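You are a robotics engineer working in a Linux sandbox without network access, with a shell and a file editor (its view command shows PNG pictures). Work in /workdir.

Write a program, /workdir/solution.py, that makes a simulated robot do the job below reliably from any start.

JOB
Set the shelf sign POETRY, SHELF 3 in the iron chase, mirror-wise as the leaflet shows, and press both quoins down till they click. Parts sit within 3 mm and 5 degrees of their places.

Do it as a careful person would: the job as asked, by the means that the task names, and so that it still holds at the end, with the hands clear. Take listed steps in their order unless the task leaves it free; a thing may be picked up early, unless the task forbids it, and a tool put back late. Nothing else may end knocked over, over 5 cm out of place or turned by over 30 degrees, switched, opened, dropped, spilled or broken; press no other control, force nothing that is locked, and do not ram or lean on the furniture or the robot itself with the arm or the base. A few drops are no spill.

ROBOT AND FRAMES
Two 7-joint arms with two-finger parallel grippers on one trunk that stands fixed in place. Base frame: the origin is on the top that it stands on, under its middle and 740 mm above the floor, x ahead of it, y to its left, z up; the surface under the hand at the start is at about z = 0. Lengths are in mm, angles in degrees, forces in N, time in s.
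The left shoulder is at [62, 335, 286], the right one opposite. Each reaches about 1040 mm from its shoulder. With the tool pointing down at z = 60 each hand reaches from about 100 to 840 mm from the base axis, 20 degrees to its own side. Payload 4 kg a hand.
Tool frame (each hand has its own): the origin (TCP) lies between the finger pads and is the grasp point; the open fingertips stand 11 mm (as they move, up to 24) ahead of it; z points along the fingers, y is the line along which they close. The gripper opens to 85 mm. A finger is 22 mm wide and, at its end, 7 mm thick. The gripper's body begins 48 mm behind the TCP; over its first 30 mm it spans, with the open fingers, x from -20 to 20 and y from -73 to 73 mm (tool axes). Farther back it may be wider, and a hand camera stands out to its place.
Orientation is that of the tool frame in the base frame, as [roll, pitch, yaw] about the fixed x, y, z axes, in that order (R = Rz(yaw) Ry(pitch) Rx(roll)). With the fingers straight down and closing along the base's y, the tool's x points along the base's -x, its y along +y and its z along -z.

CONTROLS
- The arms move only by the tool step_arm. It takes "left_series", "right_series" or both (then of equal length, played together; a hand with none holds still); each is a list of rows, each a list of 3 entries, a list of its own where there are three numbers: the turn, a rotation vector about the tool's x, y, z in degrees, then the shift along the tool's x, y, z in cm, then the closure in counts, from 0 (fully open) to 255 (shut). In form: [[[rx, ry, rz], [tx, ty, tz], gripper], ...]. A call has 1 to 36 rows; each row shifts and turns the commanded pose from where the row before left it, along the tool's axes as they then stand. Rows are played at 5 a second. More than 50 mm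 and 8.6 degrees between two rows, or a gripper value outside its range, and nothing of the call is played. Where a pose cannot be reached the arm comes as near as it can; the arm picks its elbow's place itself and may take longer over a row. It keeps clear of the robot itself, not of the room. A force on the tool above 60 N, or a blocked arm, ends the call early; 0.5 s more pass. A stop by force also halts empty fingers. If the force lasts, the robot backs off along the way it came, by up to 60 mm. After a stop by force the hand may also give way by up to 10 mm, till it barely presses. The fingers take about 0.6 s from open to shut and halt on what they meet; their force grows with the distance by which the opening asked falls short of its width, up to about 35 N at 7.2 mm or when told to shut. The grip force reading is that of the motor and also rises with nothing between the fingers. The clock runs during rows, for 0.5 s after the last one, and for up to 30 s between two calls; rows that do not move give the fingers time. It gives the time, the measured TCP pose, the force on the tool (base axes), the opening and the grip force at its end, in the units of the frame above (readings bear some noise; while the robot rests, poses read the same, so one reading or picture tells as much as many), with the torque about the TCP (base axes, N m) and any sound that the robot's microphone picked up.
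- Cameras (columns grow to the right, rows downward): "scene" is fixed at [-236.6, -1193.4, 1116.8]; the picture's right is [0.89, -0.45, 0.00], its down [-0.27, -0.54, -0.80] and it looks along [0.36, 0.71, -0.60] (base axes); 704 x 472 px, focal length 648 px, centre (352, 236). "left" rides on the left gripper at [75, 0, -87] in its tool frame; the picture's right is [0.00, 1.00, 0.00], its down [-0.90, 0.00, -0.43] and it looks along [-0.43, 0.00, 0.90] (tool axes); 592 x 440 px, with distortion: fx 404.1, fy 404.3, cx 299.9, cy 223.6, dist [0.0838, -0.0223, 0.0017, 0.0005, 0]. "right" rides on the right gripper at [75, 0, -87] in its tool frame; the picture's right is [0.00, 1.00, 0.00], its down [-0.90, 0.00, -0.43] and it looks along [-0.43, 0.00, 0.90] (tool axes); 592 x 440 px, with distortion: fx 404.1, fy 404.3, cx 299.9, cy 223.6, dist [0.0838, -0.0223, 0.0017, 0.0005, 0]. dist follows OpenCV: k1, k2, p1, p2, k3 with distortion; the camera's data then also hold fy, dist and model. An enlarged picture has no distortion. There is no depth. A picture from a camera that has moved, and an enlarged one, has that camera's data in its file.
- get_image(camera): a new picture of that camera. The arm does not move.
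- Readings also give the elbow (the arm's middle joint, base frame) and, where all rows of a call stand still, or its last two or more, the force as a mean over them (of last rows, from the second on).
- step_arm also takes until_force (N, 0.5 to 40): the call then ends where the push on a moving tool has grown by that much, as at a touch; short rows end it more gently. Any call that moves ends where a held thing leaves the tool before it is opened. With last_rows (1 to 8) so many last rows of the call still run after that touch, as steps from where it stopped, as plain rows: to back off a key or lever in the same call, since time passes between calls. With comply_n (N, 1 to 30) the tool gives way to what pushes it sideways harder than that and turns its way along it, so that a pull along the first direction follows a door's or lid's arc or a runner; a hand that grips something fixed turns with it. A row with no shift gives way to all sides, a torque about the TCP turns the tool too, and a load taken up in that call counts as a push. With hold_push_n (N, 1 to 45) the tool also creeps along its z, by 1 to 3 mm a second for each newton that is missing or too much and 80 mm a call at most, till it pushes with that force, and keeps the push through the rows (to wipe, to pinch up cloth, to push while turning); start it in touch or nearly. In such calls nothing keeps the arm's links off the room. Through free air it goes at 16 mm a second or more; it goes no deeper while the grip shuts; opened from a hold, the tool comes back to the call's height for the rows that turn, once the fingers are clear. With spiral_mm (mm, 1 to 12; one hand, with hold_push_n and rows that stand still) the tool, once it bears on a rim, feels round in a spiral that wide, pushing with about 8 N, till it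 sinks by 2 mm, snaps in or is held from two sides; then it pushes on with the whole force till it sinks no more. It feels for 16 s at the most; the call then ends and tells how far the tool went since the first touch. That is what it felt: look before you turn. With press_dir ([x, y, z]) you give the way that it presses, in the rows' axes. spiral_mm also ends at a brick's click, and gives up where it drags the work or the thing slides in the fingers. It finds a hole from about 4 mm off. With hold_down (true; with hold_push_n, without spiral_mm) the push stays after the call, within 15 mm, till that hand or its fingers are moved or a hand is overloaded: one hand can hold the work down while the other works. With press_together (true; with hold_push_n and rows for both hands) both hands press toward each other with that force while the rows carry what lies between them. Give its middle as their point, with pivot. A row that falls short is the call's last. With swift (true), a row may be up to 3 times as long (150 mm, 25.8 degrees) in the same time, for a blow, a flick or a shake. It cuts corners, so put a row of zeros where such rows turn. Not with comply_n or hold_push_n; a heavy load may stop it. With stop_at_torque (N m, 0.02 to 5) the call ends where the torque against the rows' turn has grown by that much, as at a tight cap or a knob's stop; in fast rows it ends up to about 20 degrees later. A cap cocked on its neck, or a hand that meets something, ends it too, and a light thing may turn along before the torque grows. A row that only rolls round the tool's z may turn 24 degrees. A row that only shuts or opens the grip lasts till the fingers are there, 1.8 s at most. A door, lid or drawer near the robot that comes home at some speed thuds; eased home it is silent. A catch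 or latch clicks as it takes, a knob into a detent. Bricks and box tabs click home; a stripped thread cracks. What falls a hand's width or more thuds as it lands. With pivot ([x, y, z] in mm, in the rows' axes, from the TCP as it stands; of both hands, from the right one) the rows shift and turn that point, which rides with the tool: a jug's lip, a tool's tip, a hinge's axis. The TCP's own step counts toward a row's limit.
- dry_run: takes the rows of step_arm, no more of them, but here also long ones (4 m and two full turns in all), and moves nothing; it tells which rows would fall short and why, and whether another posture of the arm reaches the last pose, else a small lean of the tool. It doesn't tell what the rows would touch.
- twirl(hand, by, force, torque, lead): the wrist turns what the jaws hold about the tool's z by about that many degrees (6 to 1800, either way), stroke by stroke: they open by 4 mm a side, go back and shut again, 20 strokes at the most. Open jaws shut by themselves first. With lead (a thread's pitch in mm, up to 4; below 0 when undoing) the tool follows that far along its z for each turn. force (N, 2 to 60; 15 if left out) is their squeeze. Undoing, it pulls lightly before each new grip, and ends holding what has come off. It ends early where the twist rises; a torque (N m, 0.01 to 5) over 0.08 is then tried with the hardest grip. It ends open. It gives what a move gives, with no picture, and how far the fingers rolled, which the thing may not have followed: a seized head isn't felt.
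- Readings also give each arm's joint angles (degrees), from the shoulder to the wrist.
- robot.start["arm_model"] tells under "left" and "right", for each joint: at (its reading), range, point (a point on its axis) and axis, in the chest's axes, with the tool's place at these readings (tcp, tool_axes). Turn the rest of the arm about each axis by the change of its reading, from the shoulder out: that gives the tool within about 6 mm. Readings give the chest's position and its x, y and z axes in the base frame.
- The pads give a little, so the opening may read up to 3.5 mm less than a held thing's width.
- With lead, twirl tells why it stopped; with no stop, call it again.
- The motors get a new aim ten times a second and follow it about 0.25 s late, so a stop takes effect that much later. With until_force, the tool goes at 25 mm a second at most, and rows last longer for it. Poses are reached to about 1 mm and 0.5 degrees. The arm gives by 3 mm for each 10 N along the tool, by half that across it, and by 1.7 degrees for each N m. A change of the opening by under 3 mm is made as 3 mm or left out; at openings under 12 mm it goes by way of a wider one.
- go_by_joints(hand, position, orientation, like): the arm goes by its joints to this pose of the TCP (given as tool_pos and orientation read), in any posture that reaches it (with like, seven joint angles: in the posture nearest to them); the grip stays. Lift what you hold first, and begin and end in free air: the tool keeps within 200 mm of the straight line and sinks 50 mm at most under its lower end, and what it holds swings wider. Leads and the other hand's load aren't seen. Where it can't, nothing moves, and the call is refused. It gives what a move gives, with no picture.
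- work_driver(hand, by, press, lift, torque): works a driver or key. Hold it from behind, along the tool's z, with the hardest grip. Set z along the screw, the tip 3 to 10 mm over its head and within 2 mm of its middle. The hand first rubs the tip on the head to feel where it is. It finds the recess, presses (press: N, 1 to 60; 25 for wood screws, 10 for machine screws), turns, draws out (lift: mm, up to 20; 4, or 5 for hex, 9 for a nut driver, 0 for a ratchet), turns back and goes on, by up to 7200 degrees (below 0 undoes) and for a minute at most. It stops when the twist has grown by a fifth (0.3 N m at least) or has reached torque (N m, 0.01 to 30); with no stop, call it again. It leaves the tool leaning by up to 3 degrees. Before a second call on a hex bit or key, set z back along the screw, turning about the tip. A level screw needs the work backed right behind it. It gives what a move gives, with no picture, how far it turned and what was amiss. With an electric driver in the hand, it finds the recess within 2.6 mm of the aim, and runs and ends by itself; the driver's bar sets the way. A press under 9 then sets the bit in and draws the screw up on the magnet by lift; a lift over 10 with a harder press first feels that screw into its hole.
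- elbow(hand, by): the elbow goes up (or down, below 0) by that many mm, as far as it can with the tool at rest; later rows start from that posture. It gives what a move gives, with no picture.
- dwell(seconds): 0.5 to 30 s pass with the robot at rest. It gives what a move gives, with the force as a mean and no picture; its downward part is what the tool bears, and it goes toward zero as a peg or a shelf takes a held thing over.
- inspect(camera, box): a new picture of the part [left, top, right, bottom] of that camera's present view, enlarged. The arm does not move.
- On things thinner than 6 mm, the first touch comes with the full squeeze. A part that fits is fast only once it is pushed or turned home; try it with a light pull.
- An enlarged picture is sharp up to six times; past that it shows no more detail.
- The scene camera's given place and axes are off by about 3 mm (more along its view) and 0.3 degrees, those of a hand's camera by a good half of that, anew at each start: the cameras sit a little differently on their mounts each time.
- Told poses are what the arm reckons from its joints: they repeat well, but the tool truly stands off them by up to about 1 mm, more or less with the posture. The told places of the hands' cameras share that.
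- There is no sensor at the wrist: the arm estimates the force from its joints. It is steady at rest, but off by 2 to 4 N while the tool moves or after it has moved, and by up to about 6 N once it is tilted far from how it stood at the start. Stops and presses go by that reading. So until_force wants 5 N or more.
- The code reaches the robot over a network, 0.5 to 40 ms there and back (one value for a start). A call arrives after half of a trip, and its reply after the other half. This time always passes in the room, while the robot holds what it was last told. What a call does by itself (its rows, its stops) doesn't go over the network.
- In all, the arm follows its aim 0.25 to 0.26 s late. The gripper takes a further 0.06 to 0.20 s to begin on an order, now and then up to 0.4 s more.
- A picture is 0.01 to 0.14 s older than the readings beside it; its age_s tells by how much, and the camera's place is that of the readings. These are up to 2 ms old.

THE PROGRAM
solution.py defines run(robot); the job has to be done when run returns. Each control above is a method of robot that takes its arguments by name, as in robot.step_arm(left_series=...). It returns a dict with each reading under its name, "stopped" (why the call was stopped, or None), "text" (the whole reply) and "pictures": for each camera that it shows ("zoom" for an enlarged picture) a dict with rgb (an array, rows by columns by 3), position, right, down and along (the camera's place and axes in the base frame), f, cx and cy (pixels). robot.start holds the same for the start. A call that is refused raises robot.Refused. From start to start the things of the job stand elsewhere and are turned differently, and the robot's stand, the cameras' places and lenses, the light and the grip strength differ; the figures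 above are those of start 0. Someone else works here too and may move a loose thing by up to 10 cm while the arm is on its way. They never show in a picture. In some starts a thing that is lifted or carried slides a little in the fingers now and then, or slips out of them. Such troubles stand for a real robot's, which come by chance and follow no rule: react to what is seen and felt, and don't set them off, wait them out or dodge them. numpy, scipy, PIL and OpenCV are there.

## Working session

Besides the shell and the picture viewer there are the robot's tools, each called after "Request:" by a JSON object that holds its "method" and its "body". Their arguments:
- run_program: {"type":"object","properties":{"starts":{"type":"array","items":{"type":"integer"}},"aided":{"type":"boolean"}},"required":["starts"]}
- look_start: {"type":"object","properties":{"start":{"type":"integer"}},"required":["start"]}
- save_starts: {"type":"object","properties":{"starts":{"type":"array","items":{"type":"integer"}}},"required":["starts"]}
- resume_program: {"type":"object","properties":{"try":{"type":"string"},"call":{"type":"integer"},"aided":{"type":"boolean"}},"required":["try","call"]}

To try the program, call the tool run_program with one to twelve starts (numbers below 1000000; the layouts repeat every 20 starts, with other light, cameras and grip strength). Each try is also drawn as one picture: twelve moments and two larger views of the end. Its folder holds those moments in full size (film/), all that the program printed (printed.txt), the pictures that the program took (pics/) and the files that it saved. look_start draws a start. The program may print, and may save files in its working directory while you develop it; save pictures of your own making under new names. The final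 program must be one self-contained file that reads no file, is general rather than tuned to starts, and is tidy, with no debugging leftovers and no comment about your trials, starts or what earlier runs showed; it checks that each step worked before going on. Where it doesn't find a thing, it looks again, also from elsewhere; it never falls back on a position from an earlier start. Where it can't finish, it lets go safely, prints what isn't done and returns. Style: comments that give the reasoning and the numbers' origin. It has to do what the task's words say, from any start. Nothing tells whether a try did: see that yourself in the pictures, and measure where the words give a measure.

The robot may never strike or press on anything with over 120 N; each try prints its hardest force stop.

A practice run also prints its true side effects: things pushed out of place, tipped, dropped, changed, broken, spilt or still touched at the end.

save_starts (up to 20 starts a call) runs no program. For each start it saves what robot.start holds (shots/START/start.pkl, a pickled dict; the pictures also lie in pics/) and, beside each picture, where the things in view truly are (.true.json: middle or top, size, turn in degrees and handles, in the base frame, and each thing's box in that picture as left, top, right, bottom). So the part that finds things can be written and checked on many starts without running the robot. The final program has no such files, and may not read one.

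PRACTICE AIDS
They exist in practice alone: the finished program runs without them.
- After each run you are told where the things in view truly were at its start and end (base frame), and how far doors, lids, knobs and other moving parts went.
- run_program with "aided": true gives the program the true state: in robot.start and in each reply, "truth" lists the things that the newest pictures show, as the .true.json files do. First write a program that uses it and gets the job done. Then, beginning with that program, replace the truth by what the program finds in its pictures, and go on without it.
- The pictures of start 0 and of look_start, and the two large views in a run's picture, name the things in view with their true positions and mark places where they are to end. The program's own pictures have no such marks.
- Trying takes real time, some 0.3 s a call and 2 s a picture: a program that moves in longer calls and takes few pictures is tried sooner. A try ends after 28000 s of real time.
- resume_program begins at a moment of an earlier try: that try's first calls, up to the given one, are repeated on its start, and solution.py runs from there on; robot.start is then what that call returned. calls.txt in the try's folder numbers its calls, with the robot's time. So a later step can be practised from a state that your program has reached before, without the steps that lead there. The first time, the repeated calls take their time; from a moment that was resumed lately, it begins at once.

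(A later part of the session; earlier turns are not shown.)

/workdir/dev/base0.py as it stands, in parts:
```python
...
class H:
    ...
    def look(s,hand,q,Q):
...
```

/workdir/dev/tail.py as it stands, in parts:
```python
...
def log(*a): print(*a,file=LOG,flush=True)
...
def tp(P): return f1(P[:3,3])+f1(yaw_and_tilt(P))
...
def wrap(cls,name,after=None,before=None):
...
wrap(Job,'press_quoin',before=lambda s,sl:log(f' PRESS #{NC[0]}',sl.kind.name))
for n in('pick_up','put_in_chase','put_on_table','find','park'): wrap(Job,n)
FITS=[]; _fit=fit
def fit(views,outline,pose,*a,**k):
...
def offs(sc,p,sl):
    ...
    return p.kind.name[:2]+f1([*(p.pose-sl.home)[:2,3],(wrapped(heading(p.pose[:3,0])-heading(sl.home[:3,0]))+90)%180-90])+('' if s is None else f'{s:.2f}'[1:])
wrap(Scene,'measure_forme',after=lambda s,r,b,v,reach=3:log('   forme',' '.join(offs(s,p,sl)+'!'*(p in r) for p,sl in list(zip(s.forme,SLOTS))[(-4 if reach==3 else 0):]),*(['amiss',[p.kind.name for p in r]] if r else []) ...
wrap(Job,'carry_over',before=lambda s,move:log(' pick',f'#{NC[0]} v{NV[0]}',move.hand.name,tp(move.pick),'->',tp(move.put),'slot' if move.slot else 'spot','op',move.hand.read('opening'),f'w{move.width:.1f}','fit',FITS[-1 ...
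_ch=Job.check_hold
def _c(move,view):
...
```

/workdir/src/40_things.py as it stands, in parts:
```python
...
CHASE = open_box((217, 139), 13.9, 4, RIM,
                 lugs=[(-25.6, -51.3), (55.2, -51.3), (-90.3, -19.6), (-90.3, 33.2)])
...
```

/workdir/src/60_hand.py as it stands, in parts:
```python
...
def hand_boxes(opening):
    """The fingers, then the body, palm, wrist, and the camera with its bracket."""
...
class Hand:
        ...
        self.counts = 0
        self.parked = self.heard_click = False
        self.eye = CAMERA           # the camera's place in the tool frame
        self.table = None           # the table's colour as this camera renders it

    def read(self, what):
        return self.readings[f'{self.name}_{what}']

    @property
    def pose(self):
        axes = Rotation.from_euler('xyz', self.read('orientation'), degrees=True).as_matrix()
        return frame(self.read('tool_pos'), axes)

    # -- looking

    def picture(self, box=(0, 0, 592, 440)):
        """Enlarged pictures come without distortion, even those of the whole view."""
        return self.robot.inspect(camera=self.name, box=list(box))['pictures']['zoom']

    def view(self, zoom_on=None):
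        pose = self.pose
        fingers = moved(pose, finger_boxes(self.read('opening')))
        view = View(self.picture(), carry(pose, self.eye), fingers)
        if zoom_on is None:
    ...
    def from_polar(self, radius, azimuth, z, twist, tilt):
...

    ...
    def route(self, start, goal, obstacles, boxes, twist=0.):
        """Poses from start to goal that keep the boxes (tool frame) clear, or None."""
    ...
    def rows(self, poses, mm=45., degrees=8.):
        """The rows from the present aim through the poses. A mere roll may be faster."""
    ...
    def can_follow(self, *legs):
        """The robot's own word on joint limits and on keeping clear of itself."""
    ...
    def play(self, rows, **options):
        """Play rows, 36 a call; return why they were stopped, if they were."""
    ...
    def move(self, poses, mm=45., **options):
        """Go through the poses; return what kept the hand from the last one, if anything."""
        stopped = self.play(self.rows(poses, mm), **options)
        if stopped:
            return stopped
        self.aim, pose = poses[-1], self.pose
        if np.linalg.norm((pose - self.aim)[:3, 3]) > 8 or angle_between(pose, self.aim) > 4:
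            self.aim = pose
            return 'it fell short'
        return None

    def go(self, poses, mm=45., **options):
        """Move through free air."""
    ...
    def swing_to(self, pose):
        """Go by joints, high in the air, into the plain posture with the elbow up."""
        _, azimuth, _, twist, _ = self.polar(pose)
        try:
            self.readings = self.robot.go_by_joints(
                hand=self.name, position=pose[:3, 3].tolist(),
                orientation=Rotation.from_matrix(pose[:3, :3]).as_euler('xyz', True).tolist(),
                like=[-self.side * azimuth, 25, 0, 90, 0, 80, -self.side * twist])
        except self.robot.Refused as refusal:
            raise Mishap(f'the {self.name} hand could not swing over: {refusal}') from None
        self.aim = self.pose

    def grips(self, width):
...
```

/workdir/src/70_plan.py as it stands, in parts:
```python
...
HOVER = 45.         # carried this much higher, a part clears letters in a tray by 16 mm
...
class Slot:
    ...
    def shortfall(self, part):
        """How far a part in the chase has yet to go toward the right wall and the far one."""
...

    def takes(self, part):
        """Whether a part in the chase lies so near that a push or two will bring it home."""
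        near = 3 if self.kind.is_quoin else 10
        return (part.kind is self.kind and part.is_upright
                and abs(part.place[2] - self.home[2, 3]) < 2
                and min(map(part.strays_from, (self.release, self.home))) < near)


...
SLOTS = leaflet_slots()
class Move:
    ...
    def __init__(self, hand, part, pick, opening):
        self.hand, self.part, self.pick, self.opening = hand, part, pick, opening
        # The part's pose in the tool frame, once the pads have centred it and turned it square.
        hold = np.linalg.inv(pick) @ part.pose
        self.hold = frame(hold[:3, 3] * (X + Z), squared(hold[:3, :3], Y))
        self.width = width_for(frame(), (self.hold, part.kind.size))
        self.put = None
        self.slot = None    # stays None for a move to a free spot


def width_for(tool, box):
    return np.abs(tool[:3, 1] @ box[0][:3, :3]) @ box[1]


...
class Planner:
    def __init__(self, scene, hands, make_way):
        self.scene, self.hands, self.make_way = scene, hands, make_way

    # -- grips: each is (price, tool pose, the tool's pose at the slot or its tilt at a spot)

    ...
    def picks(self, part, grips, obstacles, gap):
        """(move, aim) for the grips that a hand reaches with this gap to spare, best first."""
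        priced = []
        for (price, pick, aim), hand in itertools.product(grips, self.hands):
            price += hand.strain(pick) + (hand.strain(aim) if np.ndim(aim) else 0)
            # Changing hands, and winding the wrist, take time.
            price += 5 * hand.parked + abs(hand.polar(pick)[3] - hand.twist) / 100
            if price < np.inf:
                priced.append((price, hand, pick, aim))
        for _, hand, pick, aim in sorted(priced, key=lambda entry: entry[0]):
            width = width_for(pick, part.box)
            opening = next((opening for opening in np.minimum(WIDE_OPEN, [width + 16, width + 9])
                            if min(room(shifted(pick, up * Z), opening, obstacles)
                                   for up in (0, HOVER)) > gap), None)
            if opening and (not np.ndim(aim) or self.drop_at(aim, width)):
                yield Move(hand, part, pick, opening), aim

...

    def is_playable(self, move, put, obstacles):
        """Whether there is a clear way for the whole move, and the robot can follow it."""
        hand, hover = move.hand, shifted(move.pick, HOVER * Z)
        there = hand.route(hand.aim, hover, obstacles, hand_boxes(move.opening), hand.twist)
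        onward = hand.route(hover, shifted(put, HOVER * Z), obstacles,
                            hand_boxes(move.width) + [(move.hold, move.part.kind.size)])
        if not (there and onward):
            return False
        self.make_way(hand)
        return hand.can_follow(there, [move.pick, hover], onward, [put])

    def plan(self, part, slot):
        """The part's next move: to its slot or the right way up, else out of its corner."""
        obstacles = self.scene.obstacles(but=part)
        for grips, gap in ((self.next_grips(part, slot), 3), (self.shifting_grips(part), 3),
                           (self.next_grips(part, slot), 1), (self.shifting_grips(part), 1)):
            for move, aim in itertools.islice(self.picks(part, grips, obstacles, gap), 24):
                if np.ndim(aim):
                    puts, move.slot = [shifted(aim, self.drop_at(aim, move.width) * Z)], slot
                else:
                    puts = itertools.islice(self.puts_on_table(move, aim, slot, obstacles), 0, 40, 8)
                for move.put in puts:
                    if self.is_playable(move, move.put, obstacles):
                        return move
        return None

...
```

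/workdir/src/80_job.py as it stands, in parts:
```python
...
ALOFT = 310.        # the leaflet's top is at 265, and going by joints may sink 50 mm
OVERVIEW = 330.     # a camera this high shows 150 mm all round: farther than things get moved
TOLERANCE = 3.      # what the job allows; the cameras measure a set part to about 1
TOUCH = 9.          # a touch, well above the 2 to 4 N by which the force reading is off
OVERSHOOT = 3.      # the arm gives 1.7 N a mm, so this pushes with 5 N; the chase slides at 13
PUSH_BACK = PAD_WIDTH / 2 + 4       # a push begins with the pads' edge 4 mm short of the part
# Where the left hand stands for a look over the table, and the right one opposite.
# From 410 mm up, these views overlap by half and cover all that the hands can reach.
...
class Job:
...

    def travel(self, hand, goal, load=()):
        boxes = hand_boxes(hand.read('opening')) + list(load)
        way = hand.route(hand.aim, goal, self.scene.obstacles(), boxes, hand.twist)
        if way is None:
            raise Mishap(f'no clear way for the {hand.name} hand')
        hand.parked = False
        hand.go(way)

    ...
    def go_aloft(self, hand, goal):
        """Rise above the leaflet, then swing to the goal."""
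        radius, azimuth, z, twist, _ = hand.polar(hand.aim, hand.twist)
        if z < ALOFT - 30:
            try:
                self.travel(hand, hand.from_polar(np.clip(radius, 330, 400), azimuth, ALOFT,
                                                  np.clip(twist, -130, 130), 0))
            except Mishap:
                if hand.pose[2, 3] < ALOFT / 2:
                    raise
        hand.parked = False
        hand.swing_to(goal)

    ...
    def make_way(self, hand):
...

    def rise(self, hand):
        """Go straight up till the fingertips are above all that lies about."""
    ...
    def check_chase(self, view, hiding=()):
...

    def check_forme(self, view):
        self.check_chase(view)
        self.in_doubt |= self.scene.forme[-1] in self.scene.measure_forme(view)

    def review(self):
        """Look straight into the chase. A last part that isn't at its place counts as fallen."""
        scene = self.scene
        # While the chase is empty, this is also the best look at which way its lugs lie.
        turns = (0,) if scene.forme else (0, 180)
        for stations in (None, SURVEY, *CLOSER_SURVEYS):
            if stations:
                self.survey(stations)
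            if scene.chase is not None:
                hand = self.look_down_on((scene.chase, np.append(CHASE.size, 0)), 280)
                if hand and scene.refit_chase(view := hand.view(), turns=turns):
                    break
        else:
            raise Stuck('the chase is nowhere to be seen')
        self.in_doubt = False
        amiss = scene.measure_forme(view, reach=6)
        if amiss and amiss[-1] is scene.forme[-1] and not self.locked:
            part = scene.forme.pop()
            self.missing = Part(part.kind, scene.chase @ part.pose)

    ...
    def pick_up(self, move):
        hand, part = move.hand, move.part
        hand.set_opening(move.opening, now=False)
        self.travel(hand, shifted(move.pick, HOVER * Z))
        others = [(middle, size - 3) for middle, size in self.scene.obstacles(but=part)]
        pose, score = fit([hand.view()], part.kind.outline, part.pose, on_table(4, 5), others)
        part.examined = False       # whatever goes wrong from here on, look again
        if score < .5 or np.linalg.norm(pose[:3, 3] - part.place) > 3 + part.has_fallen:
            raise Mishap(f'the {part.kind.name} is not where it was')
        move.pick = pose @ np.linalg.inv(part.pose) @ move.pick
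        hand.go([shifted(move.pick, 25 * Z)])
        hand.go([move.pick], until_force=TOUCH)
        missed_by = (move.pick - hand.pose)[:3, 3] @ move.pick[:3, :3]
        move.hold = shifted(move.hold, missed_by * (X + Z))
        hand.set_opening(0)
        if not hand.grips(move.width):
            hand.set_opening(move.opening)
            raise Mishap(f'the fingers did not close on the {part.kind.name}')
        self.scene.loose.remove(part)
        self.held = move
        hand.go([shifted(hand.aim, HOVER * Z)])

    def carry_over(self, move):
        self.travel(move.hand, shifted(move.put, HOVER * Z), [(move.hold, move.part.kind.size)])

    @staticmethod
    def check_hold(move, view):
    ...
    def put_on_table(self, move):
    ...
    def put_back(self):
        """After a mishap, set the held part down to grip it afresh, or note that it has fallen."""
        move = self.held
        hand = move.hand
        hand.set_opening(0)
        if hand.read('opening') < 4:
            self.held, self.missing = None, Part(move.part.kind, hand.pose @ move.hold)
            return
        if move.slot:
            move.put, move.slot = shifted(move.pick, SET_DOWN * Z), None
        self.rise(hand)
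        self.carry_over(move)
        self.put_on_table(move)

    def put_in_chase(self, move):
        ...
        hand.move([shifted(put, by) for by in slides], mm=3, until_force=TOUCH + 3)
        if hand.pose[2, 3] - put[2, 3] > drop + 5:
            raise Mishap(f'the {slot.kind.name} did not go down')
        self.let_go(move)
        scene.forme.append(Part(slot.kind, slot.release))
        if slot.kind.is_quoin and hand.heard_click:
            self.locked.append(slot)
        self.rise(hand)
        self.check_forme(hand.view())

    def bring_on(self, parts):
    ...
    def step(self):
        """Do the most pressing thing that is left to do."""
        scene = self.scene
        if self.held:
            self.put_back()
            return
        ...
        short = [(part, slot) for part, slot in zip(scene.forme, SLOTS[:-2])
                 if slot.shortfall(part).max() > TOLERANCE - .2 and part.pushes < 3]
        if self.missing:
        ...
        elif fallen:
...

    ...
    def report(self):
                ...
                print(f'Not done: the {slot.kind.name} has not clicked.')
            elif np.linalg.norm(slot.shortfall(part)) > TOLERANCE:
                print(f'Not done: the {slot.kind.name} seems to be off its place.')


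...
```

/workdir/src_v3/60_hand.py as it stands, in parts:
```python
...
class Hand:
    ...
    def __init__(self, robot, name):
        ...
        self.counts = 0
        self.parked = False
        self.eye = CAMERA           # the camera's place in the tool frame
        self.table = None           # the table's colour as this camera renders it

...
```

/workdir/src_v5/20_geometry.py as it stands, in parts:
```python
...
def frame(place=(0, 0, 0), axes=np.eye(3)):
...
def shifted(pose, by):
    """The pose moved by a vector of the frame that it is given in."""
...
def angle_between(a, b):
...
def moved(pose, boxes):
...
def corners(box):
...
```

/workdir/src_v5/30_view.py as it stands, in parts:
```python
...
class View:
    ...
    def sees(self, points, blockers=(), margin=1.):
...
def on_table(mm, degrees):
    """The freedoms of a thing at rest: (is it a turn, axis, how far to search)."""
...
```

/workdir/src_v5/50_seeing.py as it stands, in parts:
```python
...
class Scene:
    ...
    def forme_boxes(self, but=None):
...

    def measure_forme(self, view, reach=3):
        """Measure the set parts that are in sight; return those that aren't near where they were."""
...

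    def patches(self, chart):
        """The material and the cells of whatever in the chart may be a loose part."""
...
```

```bash
cd /workdir && python3 - <<'EOF'
def sub(f,a,b):
    s=open(f).read(); assert s.count(a)==1,(f,a,s.count(a)); open(f,'w').write(s.replace(a,b))
# routes are kept with the move; grips already tried cost more
sub('src/70_plan.py','''        self.put = None
        self.slot = None    # stays None for a move to a free spot
''','''        self.put = None
        self.slot = None    # stays None for a move to a free spot
        self.way_there = self.way_on = None     # to above the pick, and on to above the put
''')
sub('src/70_plan.py','''        self.scene, self.hands, self.make_way = scene, hands, make_way
''','''        self.scene, self.hands, self.make_way = scene, hands, make_way
        self.tried = []     # (hand, pick) of all moves begun
''')
sub('src/70_plan.py','''            if price < np.inf:
                priced.append((price, hand, pick, aim))
''','''            # If a grip comes up a second time, it failed the first time.
            price += 30 * sum(other is hand and np.linalg.norm((old - pick)[:3, 3]) < 6
                              and angle_between(old, pick) < 8 for other, old in self.tried)
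            if price < np.inf:
                priced.append((price, hand, pick, aim))
''')
sub('src/70_plan.py','''    def is_playable(self, move, put, obstacles):
        """Whether there is a clear way for the whole move, and the robot can follow it."""
        hand, hover = move.hand, shifted(move.pick, HOVER * Z)
        there = hand.route(hand.aim, hover, obstacles, hand_boxes(move.opening), hand.twist)
        onward = hand.route(hover, shifted(put, HOVER * Z), obstacles,
                            hand_boxes(move.width) + [(move.hold, move.part.kind.size)])
        if not (there and onward):
            return False
        self.make_way(hand)
        return hand.can_follow(there, [move.pick, hover], onward, [put])
''','''    def find_ways(self, move, obstacles):
        """Give the move its ways; return whether they are clear and the robot can follow them."""
        hand, hover = move.hand, shifted(move.pick, HOVER * Z)
        move.way_there = hand.route(hand.aim, hover, obstacles, hand_boxes(move.opening),
                                    hand.twist)
        move.way_on = hand.route(hover, shifted(move.put, HOVER * Z), obstacles, move.boxes)
        if not (move.way_there and move.way_on):
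            return False
        self.make_way(hand)
        return hand.can_follow(move.way_there, [move.pick, hover], move.way_on, [move.put])
''')
sub('src/70_plan.py',"self.is_playable(move, move.put, obstacles)","self.find_ways(move, obstacles)")
sub('src/70_plan.py','''

def width_for(tool, box):''','''
    @property
    def boxes(self):
        """The hand with the part in it, in the tool frame."""
        return hand_boxes(self.width) + [(self.hold, self.part.kind.size)]


def width_for(tool, box):''')
sub('src/80_job.py','''    def travel(self, hand, goal, load=()):
        boxes = hand_boxes(hand.read('opening')) + list(load)
        way''','''    def travel(self, hand, goal, boxes):
        way''')
sub('src/80_job.py','''                self.travel(hand, hand.from_polar(np.clip(radius, 330, 400), azimuth, ALOFT,
                                                  np.clip(twist, -130, 130), 0))
''','''                self.travel(hand, hand.from_polar(np.clip(radius, 330, 400), azimuth, ALOFT,
                                                  np.clip(twist, -130, 130), 0),
                            hand_boxes(hand.read('opening')))
''')
sub('src/80_job.py','''        self.travel(hand, shifted(move.pick, HOVER * Z))
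''','''        self.planner.tried.append((hand, move.pick))
        hand.go(move.way_there)
''')
sub('src/80_job.py','''    def carry_over(self, move):
        self.travel(move.hand, shifted(move.put, HOVER * Z), [(move.hold, move.part.kind.size)])

''','')
sub('src/80_job.py','''        self.rise(hand)
        self.carry_over(move)
        self.put_on_table(move)
''','''        self.rise(hand)
        self.travel(hand, shifted(move.put, HOVER * Z), move.boxes)
        self.put_on_table(move)
''')
sub('src/80_job.py','''        self.carry_over(move)
        if move.slot:''','''        move.hand.go(move.way_on)
        if move.slot:''')
# 'parked' is cleared by any move
s=open('src/80_job.py').read(); s=s.replace("        hand.parked = False\n",""); open('src/80_job.py','w').write(s)
sub('src/60_hand.py','''        stopped = self.play(self.rows(poses, mm), **options)
''','''        self.parked = False
        stopped = self.play(self.rows(poses, mm), **options)
''')
sub('src/60_hand.py','''from None
        self.aim = self.pose
''','''from None
        self.aim, self.parked = self.pose, False
''')
# glances measure the part just handled; straight looks measure all
sub('src/50_seeing.py',open('src/50_seeing.py').read().split('    def measure_forme(')[1].split('    def patches(')[0].join(['    def measure_forme(','']),'''    def measure(self, view, part, reach):
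        """Measure a set part anew; return False if it isn't near where it was."""
        pose = self.chase @ part.pose
        if view.sees(corners((pose, part.kind.size))[1::2]).mean() < .7:
            return True
        # Neighbours are shrunk, as they only touch the edges that they share with it.
        others = [(middle, size - 3) for middle, size in
                  moved(self.chase, CHASE.boxes[1:]) + self.forme_boxes(but=part)]
        # Only ink keeps a wide search from taking a neighbour's edges for the part's own.
        mm = reach if part.kind.is_letter else 3
        pose, score = fit([view], part.kind.outline, pose, on_table(mm, mm + 1), others)
        if score > .45:
            part.pose = np.linalg.inv(self.chase) @ pose
        return score > .45

''')
sub('src/80_job.py','''    def check_forme(self, view):
        self.check_chase(view)
        self.in_doubt |= self.scene.forme[-1] in self.scene.measure_forme(view)
''','''    def check_seat(self, view, part, slot):
        """A slanting glance may be 2 mm out, so whatever it doesn't like gets a straight look."""
        self.check_chase(view)
        self.in_doubt |= not self.scene.measure(view, part, 3) or slot.is_short(part)
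''')
sub('src/80_job.py','''        amiss = scene.measure_forme(view, reach=6)
''','''        amiss = [part for part in scene.forme if not scene.measure(view, part, 6)]
''')
sub('src/80_job.py','''        self.rise(hand)
        self.check_forme(hand.view())
''','''        self.in_doubt |= len(scene.forme) in CHECKPOINTS
        self.rise(hand)
        self.check_seat(hand.view(), scene.forme[-1], slot)
''')
sub('src/80_job.py',"                self.check_forme(hand.view())\n","                self.check_seat(hand.view(), part, slot)\n")
sub('src/80_job.py',"if slot.shortfall(part).max() > TOLERANCE - .2 and part.pushes < 3]","if slot.is_short(part) and part.pushes < 3]")
sub('src/80_job.py',"TOLERANCE = 3.      # what the job allows; the cameras measure a set part to about 1\n","")
sub('src/80_job.py',"elif np.linalg.norm(slot.shortfall(part)) > TOLERANCE:","elif slot.is_short(part):")
sub('src/80_job.py',"# Where the left hand stands for","""# With so many parts set, all are checked: before each line is shut in by its reglet, before
# the quoins go in, and before they are pressed.
CHECKPOINTS = (8, 16, 18, 20)
# Where the left hand stands for""")
sub('src/70_plan.py','''    def takes(self, part):''','''    def is_short(self, part):
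        """The job allows 3 mm; a straight look measures to about half a mm."""
        return self.shortfall(part).max() > 2.5

    def takes(self, part):''')
t=open('dev/tail.py').read()
a=t.index("wrap(Scene,'measure_forme'"); b=t.index("_ch=Job.check_hold")
t=t[:a]+'''def _fo(s,k): return ' '.join(offs(s,p,sl) for p,sl in list(zip(s.forme,SLOTS))[k:])
wrap(Job,'check_seat',after=lambda s,r,b,v,p,sl:log('   seat',offs(s.scene,p,sl),'DOUBT'*int(s.in_doubt)))
wrap(Job,'review',after=lambda s,r,b:log('   forme',_fo(s.scene,0)))
wrap(Scene,'measure',after=lambda s,r,b,v,p,re:r or log('   amiss',p.kind.name,f'v{v.n}',FITS[-1]))
wrap(Job,'pick_up',after=lambda s,r,b,move:log(' pick',f'#{NC[0]} v{NV[0]}',move.hand.name,tp(move.pick),'->',tp(move.put),'slot' if move.slot else 'spot','op',move.hand.read('opening'),f'w{move.width:.1f}','fit',FITS[-1]))
'''+t[b:]
t=t.replace("for n in('pick_up','put_in_chase'","for n in('bring_on','put_in_chase'")
open('dev/tail.py','w').write(t)
EOF
python3 dev/build.py dev/tail.py; grep -n "parked" src/*; grep -n "measure_forme\|check_forme\|carry_over" src/* dev/tail.py
```

```text
2165 lines
src/60_hand.py:91:        self.parked = self.heard_click = False
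src/60_hand.py:221:        self.parked = False
src/60_hand.py:258:        self.aim, self.parked = self.pose, False
src/70_plan.py:202:            price += 5 * hand.parked + abs(hand.polar(pick)[3] - hand.twist) / 100
src/70_plan.py:268:        priced = [(price + hand.strain(pose) + 5 * hand.parked, hand, pose)
src/80_job.py:58:        if not hand.parked:
src/80_job.py:60:            hand.parked = True
src/80_job.py:483:                print(f'The {hand.name} hand is not parked: {mishap}.')
```

Request:
{"method": "run_program", "body": {"starts": [30,40,41,42,44,46,47,52]}}

```text
start 30: the program ran to its end; ended at 775 s after 604 calls; force stops 0; side effects: none; picture: runs/027_start30/film.png
truly, at the start (base frame, mm): iron chase middle [326.0, -73.0, 8.0], turned 85.0 degrees; narrow quad middle [409.0, 149.0, 15.0], turned -73.0 degrees; letter p block middle [125.0, -248.0, 12.0], turned 73.0 degrees; letter o block middle [442.0, -13.0, 12.0], turned 39.0 degrees; letter e block middle [245.0, 309.0, 12.0], turned -80.0 degrees; letter t block middle [499.0, -505.0, 12.0], turned 180.0 degrees; letter r block middle [241.0, -266.0, 12.0], turned 163.0 degrees; letter y block middle [398.0, -261.0, 18.0], turned -10.0 degrees; narrow quad middle [458.0, -201.0, 9.0], turned 172.0 degrees; long reglet middle [529.0, 211.0, 9.0], turned -85.0 degrees; letter s block middle [439.0, -507.0, 12.0], turned -105.0 degrees; letter h block middle [465.0, 195.0, 18.0], turned 80.0 degrees; letter e block middle [214.0, 100.0, 12.0], turned 28.0 degrees; letter l block middle [381.0, 293.0, 18.0], turned 95.0 degrees; letter f block middle [533.0, -229.0, 12.0], turned -7.0 degrees; word space block middle [285.0, 224.0, 9.0], turned 19.0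 degrees
truly, at the end (base frame, mm): iron chase middle [326.0, -73.0, 8.0], turned 85.0 degrees; narrow quad middle [295.0, 18.0, 13.0], turned -95.0 degrees; letter p block middle [293.0, 2.0, 16.0], turned 85.0 degrees; letter o block middle [291.0, -21.0, 16.0], turned -95.0 degrees; letter e block middle [289.0, -44.0, 16.0], turned 85.0 degrees; letter t block middle [288.0, -64.0, 16.0], turned 85.0 degrees; letter r block middle [286.0, -87.0, 16.0], turned 85.0 degrees; letter y block middle [284.0, -110.0, 16.0], turned 85.0 degrees; narrow quad middle [282.0, -128.0, 13.0], turned -95.0 degrees; long reglet middle [360.0, -61.0, 13.0], turned 85.0 degrees; letter s block middle [342.0, 9.0, 16.0], turned 85.0 degrees; letter h block middle [340.0, -15.0, 16.0], turned 85.0 degrees; letter e block middle [338.0, -37.0, 16.0], turned 85.0 degrees; letter l block middle [336.0, -56.0, 16.0], turned 85.0 degrees; letter f block middle [335.0, -75.0, 16.0], turned 85.0 degrees; word space block middle [333.0, -101.0, 13.0], turned 85.0 degrees

start 40: the program ran to its end; ended at 696 s after 546 calls; force stops 0; side effects: none; picture: runs/027_start40/film.png
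truly, at the start (base frame, mm): iron chase middle [365.0, 130.0, 8.0], turned -90.0 degrees; narrow quad middle [153.0, 169.0, 9.0], turned 36.0 degrees; letter p block middle [201.0, -149.0, 12.0], turned -122.0 degrees; letter o block middle [149.0, 113.0, 12.0], turned 93.0 degrees; letter e block middle [616.0, 404.0, 12.0], turned 86.0 degrees; letter t block middle [249.0, 217.0, 12.0], turned -47.0 degrees; letter r block middle [391.0, -201.0, 18.0], turned 149.0 degrees; letter y block middle [472.0, -232.0, 18.0], turned 132.0 degrees; narrow quad middle [347.0, -337.0, 9.0], turned 157.0 degrees; long reglet middle [487.0, 105.0, 9.0], turned -94.0 degrees; letter s block middle [592.0, -138.0, 12.0], turned -76.0 degrees; letter h block middle [534.0, 329.0, 12.0], turned -173.0 degrees; letter e block middle [276.0, 362.0, 12.0], turned 168.0 degrees; letter l block middle [201.0, 279.0, 12.0], turned -17.0 degrees; letter f block middle [348.0, 597.0, 12.0], turned -57.0 degrees; word space block middle [485.0, 238.0, 9.0], turned -165.0 degrees
truly, at the end (base frame, mm): iron chase middle [365.0, 130.0, 8.0], turned -90.0 degrees; narrow quad middle [404.0, 188.0, 13.0], turned 90.0 degrees; letter p block middle [404.0, 58.0, 16.0], turned -90.0 degrees; letter o block middle [404.0, 81.0, 16.0], turned 90.0 degrees; letter e block middle [356.0, 93.0, 16.0], turned -90.0 degrees; letter t block middle [404.0, 124.0, 16.0], turned -90.0 degrees; letter r block middle [404.0, 147.0, 16.0], turned -90.0 degrees; letter y block middle [404.0, 170.0, 16.0], turned -90.0 degrees; narrow quad middle [404.0, 41.0, 13.0], turned -90.0 degrees; long reglet middle [380.0, 115.0, 13.0], turned -90.0 degrees; letter s block middle [356.0, 47.0, 16.0],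 turned -90.0 degrees; letter h block middle [356.0, 71.0, 16.0], turned -90.0 degrees; letter e block middle [404.0, 104.0, 16.0], turned -90.0 degrees; letter l block middle [356.0, 112.0, 16.0], turned -90.0 degrees; letter f block middle [356.0, 131.0, 16.0], turned -90.0 degrees; word space block middle [356.0, 157.0, 13.0], turned 90.0 degrees

start 41: the program ran to its end; ended at 711 s after 585 calls; force stops 0; side effects: none; picture: runs/027_start41/film.png
truly, at the start (base frame, mm): iron chase middle [382.0, -33.0, 8.0], turned -85.0 degrees; narrow quad middle [543.0, 288.0, 9.0], turned -159.0 degrees; letter p block middle [264.0, -411.0, 12.0], turned 40.0 degrees; letter o block middle [173.0, -291.0, 12.0], turned 81.0 degrees; letter e block middle [215.0, 162.0, 12.0], turned 93.0 degrees; letter t block middle [531.0, -175.0, 12.0], turned -178.0 degrees; letter r block middle [305.0, -349.0, 12.0], turned -1.0 degrees; letter y block middle [447.0, -380.0, 18.0], turned -40.0 degrees; narrow quad middle [539.0, -342.0, 9.0], turned 51.0 degrees; long reglet middle [165.0, -8.0, 9.0], turned -167.0 degrees; letter s block middle [234.0, -323.0, 12.0], turned 163.0 degrees; letter h block middle [360.0, 462.0, 12.0], turned 134.0 degrees; letter e block middle [512.0, 117.0, 12.0], turned -143.0 degrees; letter l block middle [434.0, 190.0, 18.0], turned -16.0 degrees; letter f block middle [254.0, 413.0, 12.0], turned 100.0 degrees; word space block middle [260.0, 66.0, 9.0], turned 66.0 degrees
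truly, at the end (base frame, mm): iron chase middle [383.0, -33.0, 8.0], turned -85.0 degrees; narrow quad middle [416.0, 28.0, 13.0], turned 95.0 degrees; letter p block middle [428.0, -101.0, 16.0], turned -85.0 degrees; letter o block middle [426.0, -78.0, 16.0], turned 95.0 degrees; letter e block middle [424.0, -56.0, 16.0], turned -85.0 degrees; letter t block middle [422.0, -35.0, 16.0], turned -85.0 degrees; letter r block middle [420.0, -13.0, 16.0], turned -85.0 degrees; letter y block middle [418.0, 11.0, 16.0], turned -85.0 degrees; narrow quad middle [429.0, -118.0, 13.0], turned 95.0 degrees; long reglet middle [351.0, -51.0, 13.0], turned -85.0 degrees; letter s block middle [381.0, -117.0, 16.0], turned -85.0 degrees; letter h block middle [379.0, -93.0, 16.0], turned -85.0 degrees; letter e block middle [377.0, -71.0, 16.0], turned -85.0 degrees; letter l block middle [375.0, -52.0, 16.0], turned -85.0 degrees; letter f block middle [373.0, -33.0, 16.0], turned -85.0 degrees; word space block middle [371.0, -7.0, 13.0], turned -85.0 degrees

start 42: the program ran to its end; ended at 676 s after 549 calls; force stops 0; side effects: none; picture: runs/027_start42/film.png
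truly, at the start (base frame, mm): iron chase middle [375.0, 86.0, 8.0], turned -95.0 degrees; narrow quad middle [640.0, 378.0, 9.0], turned -11.0 degrees; letter p block middle [258.0, -179.0, 12.0], turned 42.0 degrees; letter o block middle [462.0, -276.0, 18.0], turned 8.0 degrees; letter e block middle [522.0, 204.0, 12.0], turned 147.0 degrees; letter t block middle [313.0, -195.0, 12.0], turned 71.0 degrees; letter r block middle [245.0, -31.0, 12.0], turned 134.0 degrees; letter y block middle [249.0, 61.0, 12.0], turned 175.0 degrees; narrow quad middle [192.0, -283.0, 9.0], turned 138.0 degrees; long reglet middle [495.0, 85.0, 9.0], turned -89.0 degrees; letter s block middle [575.0, -262.0, 12.0], turned -154.0 degrees; letter h block middle [298.0, 536.0, 12.0], turned -167.0 degrees; letter e block middle [197.0, 336.0, 12.0], turned 163.0 degrees; letter l block middle [382.0, 424.0, 18.0], turned -54.0 degrees; letter f block middle [444.0, 377.0, 18.0], turned -111.0 degrees; word space block middle [144.0, 217.0, 9.0], turned 143.0 degrees
truly, at the end (base frame, mm): iron chase middle [375.0, 86.0, 8.0], turned -95.0 degrees; narrow quad middle [419.0, 141.0, 13.0], turned -95.0 degrees; letter p block middle [407.0, 11.0, 16.0], turned -95.0 degrees; letter o block middle [409.0, 34.0, 16.0], turned 85.0 degrees; letter e block middle [363.0, 50.0, 16.0], turned -95.0 degrees; letter t block middle [413.0, 77.0, 16.0], turned -95.0 degrees; letter r block middle [415.0, 99.0, 16.0], turned -95.0 degrees; letter y block middle [418.0, 123.0, 16.0], turned -95.0 degrees; narrow quad middle [406.0, -6.0, 13.0], turned 85.0 degrees; long reglet middle [389.0, 70.0, 13.0], turned -95.0 degrees; letter s block middle [358.0, 4.0, 16.0], turned -95.0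 degrees; letter h block middle [361.0, 28.0, 16.0], turned -95.0 degrees; letter e block middle [411.0, 56.0, 16.0], turned -95.0 degrees; letter l block middle [364.0, 69.0, 16.0], turned -95.0 degrees; letter f block middle [366.0, 88.0, 16.0], turned -95.0 degrees; word space block middle [369.0, 114.0, 13.0], turned -95.0 degrees

start 44: the program ran to its end; ended at 672 s after 546 calls; force stops 0; side effects: none; picture: runs/027_start44/film.png
truly, at the start (base frame, mm): iron chase middle [366.0, -13.0, 8.0], turned -90.0 degrees; narrow quad middle [228.0, 185.0, 9.0], turned -158.0 degrees; letter p block middle [555.0, -326.0, 12.0], turned -162.0 degrees; letter o block middle [526.0, -103.0, 12.0], turned -99.0 degrees; letter e block middle [529.0, 170.0, 12.0], turned 47.0 degrees; letter t block middle [258.0, -211.0, 12.0], turned 12.0 degrees; letter r block middle [563.0, -268.0, 12.0], turned 73.0 degrees; letter y block middle [301.0, -296.0, 12.0], turned 25.0 degrees; narrow quad middle [152.0, -306.0, 9.0], turned -19.0 degrees; long reglet middle [478.0, -12.0, 9.0], turned -91.0 degrees; letter s block middle [618.0, -342.0, 12.0], turned -75.0 degrees; letter h block middle [462.0, 434.0, 12.0], turned -117.0 degrees; letter e block middle [234.0, 84.0, 12.0], turned 101.0 degrees; letter l block middle [197.0, 259.0, 12.0], turned -174.0 degrees; letter f block middle [172.0, 202.0, 12.0], turned -140.0 degrees; word space block middle [182.0, -90.0, 9.0], turned 164.0 degrees
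truly, at the end (base frame, mm): iron chase middle [367.0, -13.0, 8.0], turned -90.0 degrees; narrow quad middle [405.0, -102.0, 13.0], turned -90.0 degrees; letter p block middle [405.0, -85.0, 16.0], turned -90.0 degrees; letter o block middle [405.0, -62.0, 16.0], turned -90.0 degrees; letter e block middle [357.0, -50.0, 16.0], turned -90.0 degrees; letter t block middle [405.0, -19.0, 16.0], turned -90.0 degrees; letter r block middle [405.0, 3.0, 16.0], turned -90.0 degrees; letter y block middle [405.0, 27.0, 16.0], turned -90.0 degrees; narrow quad middle [405.0, 45.0, 13.0], turned 90.0 degrees; long reglet middle [381.0, -29.0, 13.0], turned -90.0 degrees; letter s block middle [357.0, -97.0, 16.0], turned -90.0 degrees; letter h block middle [357.0, -73.0, 16.0], turned -90.0 degrees; letter e block middle [405.0, -40.0, 16.0], turned -90.0 degrees; letter l block middle [357.0, -31.0, 16.0], turned -90.0 degrees; letter f block middle [357.0, -13.0, 16.0], turned -90.0 degrees; word space block middle [357.0, 13.0, 13.0], turned 90.0 degrees

start 46: the program ran to its end; ended at 783 s after 631 calls; force stops 0; side effects: none; picture: runs/027_start46/film.png
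truly, at the start (base frame, mm): iron chase middle [296.0, 18.0, 8.0], turned -88.0 degrees; narrow quad middle [333.0, 156.0, 9.0], turned -115.0 degrees; letter p block middle [393.0, -337.0, 18.0], turned 44.0 degrees; letter o block middle [479.0, -427.0, 12.0], turned 79.0 degrees; letter e block middle [381.0, 354.0, 18.0], turned -9.0 degrees; letter t block middle [44.0, -113.0, 12.0], turned 43.0 degrees; letter r block middle [219.0, -183.0, 12.0], turned 55.0 degrees; letter y block middle [411.0, -422.0, 12.0], turned 105.0 degrees; narrow quad middle [514.0, -324.0, 9.0], turned -45.0 degrees; long reglet middle [424.0, 11.0, 9.0], turned 81.0 degrees; letter s block middle [222.0, -378.0, 12.0], turned -34.0 degrees; letter h block middle [455.0, 125.0, 12.0], turned 81.0 degrees; letter e block middle [263.0, 194.0, 12.0], turned 127.0 degrees; letter l block middle [181.0, 226.0, 12.0], turned -61.0 degrees; letter f block middle [165.0, 73.0, 12.0], turned 31.0 degrees; word space block middle [249.0, 457.0, 9.0], turned -38.0 degrees
truly, at the end (base frame, mm): iron chase middle [296.0, 18.0, 8.0], turned -88.0 degrees; narrow quad middle [338.0, -70.0, 13.0], turned -88.0 degrees; letter p block middle [337.0, -53.0, 16.0], turned -88.0 degrees; letter o block middle [337.0, -30.0, 16.0], turned -88.0 degrees; letter e block middle [336.0, -7.0, 16.0], turned -88.0 degrees; letter t block middle [335.0, 13.0, 16.0], turned -88.0 degrees; letter r block middle [334.0, 36.0, 16.0], turned -88.0 degrees; letter y block middle [334.0, 59.0, 16.0], turned -88.0 degrees; narrow quad middle [333.0, 77.0, 13.0], turned 92.0 degrees; long reglet middle [311.0, 3.0, 13.0], turned 92.0 degrees; letter s block middle [290.0, -66.0, 16.0], turned -88.0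 degrees; letter h block middle [289.0, -42.0, 16.0], turned -88.0 degrees; letter e block middle [288.0, -19.0, 16.0], turned -88.0 degrees; letter l block middle [288.0, 0.0, 16.0], turned -88.0 degrees; letter f block middle [287.0, 18.0, 16.0], turned -88.0 degrees; word space block middle [286.0, 44.0, 13.0], turned -88.0 degrees

start 47: the program ran to its end; ended at 858 s after 640 calls; force stops 0; side effects: none; picture: runs/027_start47/film.png
truly, at the start (base frame, mm): iron chase middle [326.0, 81.0, 8.0], turned -91.0 degrees; narrow quad middle [356.0, 398.0, 15.0], turned -148.0 degrees; letter p block middle [365.0, -380.0, 12.0], turned -100.0 degrees; letter o block middle [572.0, -208.0, 12.0], turned 7.0 degrees; letter t block middle [54.0, 108.0, 12.0], turned 106.0 degrees; letter r block middle [179.0, -73.0, 12.0], turned 119.0 degrees; letter y block middle [515.0, -178.0, 12.0], turned 82.0 degrees; narrow quad middle [403.0, -298.0, 15.0], turned -114.0 degrees; long reglet middle [429.0, 106.0, 9.0], turned -86.0 degrees; letter s block middle [180.0, -152.0, 12.0], turned 40.0 degrees; letter h block middle [159.0, 343.0, 12.0], turned -160.0 degrees; letter e block middle [298.0, 540.0, 12.0], turned 125.0 degrees; letter l block middle [513.0, 397.0, 12.0], turned 111.0 degrees; letter f block middle [243.0, 425.0, 12.0], turned -2.0 degrees; word space block middle [206.0, 121.0, 9.0], turned -156.0 degrees; figure three block middle [448.0, -377.0, 12.0], turned -124.0 degrees
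truly, at the end (base frame, mm): iron chase middle [326.0, 81.0, 8.0], turned -91.0 degrees; narrow quad middle [363.0, -8.0, 13.0], turned 89.0 degrees; letter p block middle [364.0, 9.0, 16.0], turned -91.0 degrees; letter o block middle [364.0, 32.0, 16.0], turned 89.0 degrees; letter e block middle [316.0, 44.0, 16.0], turned -91.0 degrees; letter t block middle [365.0, 75.0, 16.0], turned -91.0 degrees; letter r block middle [365.0, 97.0, 16.0], turned -91.0 degrees; letter y block middle [366.0, 121.0, 16.0], turned -91.0 degrees; narrow quad middle [366.0, 139.0, 13.0], turned -91.0 degrees; long reglet middle [341.0, 66.0, 13.0], turned -91.0 degrees; letter s block middle [316.0, -2.0, 16.0], turned -91.0 degrees; letter h block middle [316.0, 22.0, 16.0], turned -91.0 degrees; letter e block middle [365.0, 54.0, 16.0], turned -91.0 degrees; letter l block middle [317.0, 63.0, 16.0], turned -91.0 degrees; letter f block middle [317.0, 82.0, 16.0], turned -91.0 degrees; word space block middle [317.0, 108.0, 13.0], turned -91.0 degrees

start 52: the program ran to its end; ended at 675 s after 617 calls; force stops 0; side effects: none; picture: runs/027_start52/film.png
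truly, at the start (base frame, mm): iron chase middle [365.0, -20.0, 8.0], turned -90.0 degrees; narrow quad middle [533.0, 132.0, 9.0], turned 164.0 degrees; letter p block middle [527.0, -190.0, 12.0], turned -42.0 degrees; letter o block middle [420.0, -246.0, 18.0], turned 167.0 degrees; letter e block middle [214.0, 184.0, 12.0], turned -170.0 degrees; letter t block middle [504.0, -440.0, 12.0], turned 144.0 degrees; letter r block middle [516.0, -124.0, 12.0], turned 100.0 degrees; letter y block middle [472.0, -364.0, 18.0], turned 57.0 degrees; narrow quad middle [403.0, -198.0, 15.0], turned -13.0 degrees; long reglet middle [162.0, 86.0, 9.0], turned -26.0 degrees; letter s block middle [392.0, -331.0, 18.0], turned 82.0 degrees; letter h block middle [270.0, 398.0, 12.0], turned -64.0 degrees; letter e block middle [307.0, 128.0, 12.0], turned 79.0 degrees; letter l block middle [442.0, 282.0, 18.0], turned -5.0 degrees; letter f block middle [478.0, 16.0, 12.0], turned 104.0 degrees; word space block middle [225.0, -39.0, 9.0], turned -3.0 degrees
truly, at the end (base frame, mm): iron chase middle [365.0, -20.0, 8.0], turned -90.0 degrees; narrow quad middle [404.0, 38.0, 13.0], turned 90.0 degrees; letter p block middle [404.0, -92.0, 16.0], turned -90.0 degrees; letter o block middle [404.0, -69.0, 16.0], turned -90.0 degrees; letter e block middle [356.0, -57.0, 16.0], turned -90.0 degrees; letter t block middle [404.0, -26.0, 16.0], turned -90.0 degrees; letter r block middle [404.0, -3.0, 16.0], turned -90.0 degrees; letter y block middle [404.0, 20.0, 16.0], turned -90.0 degrees; narrow quad middle [404.0, -109.0, 13.0], turned -90.0 degrees; long reglet middle [331.0, -35.0, 13.0], turned -90.0 degrees; letter s block middle [356.0, -104.0, 16.0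], turned -90.0 degrees; letter h block middle [356.0, -80.0, 16.0], turned -90.0 degrees; letter e block middle [404.0, -47.0, 16.0], turned -90.0 degrees; letter l block middle [356.0, -38.0, 16.0], turned -90.0 degrees; letter f block middle [356.0, -19.0, 16.0], turned -90.0 degrees; word space block middle [356.0, 7.0, 13.0], turned -90.0 degrees
the right hand stopped: stopped in row 10 (right hand): the held thing left the tool; the commanded pose is now the measured one; looking again
```

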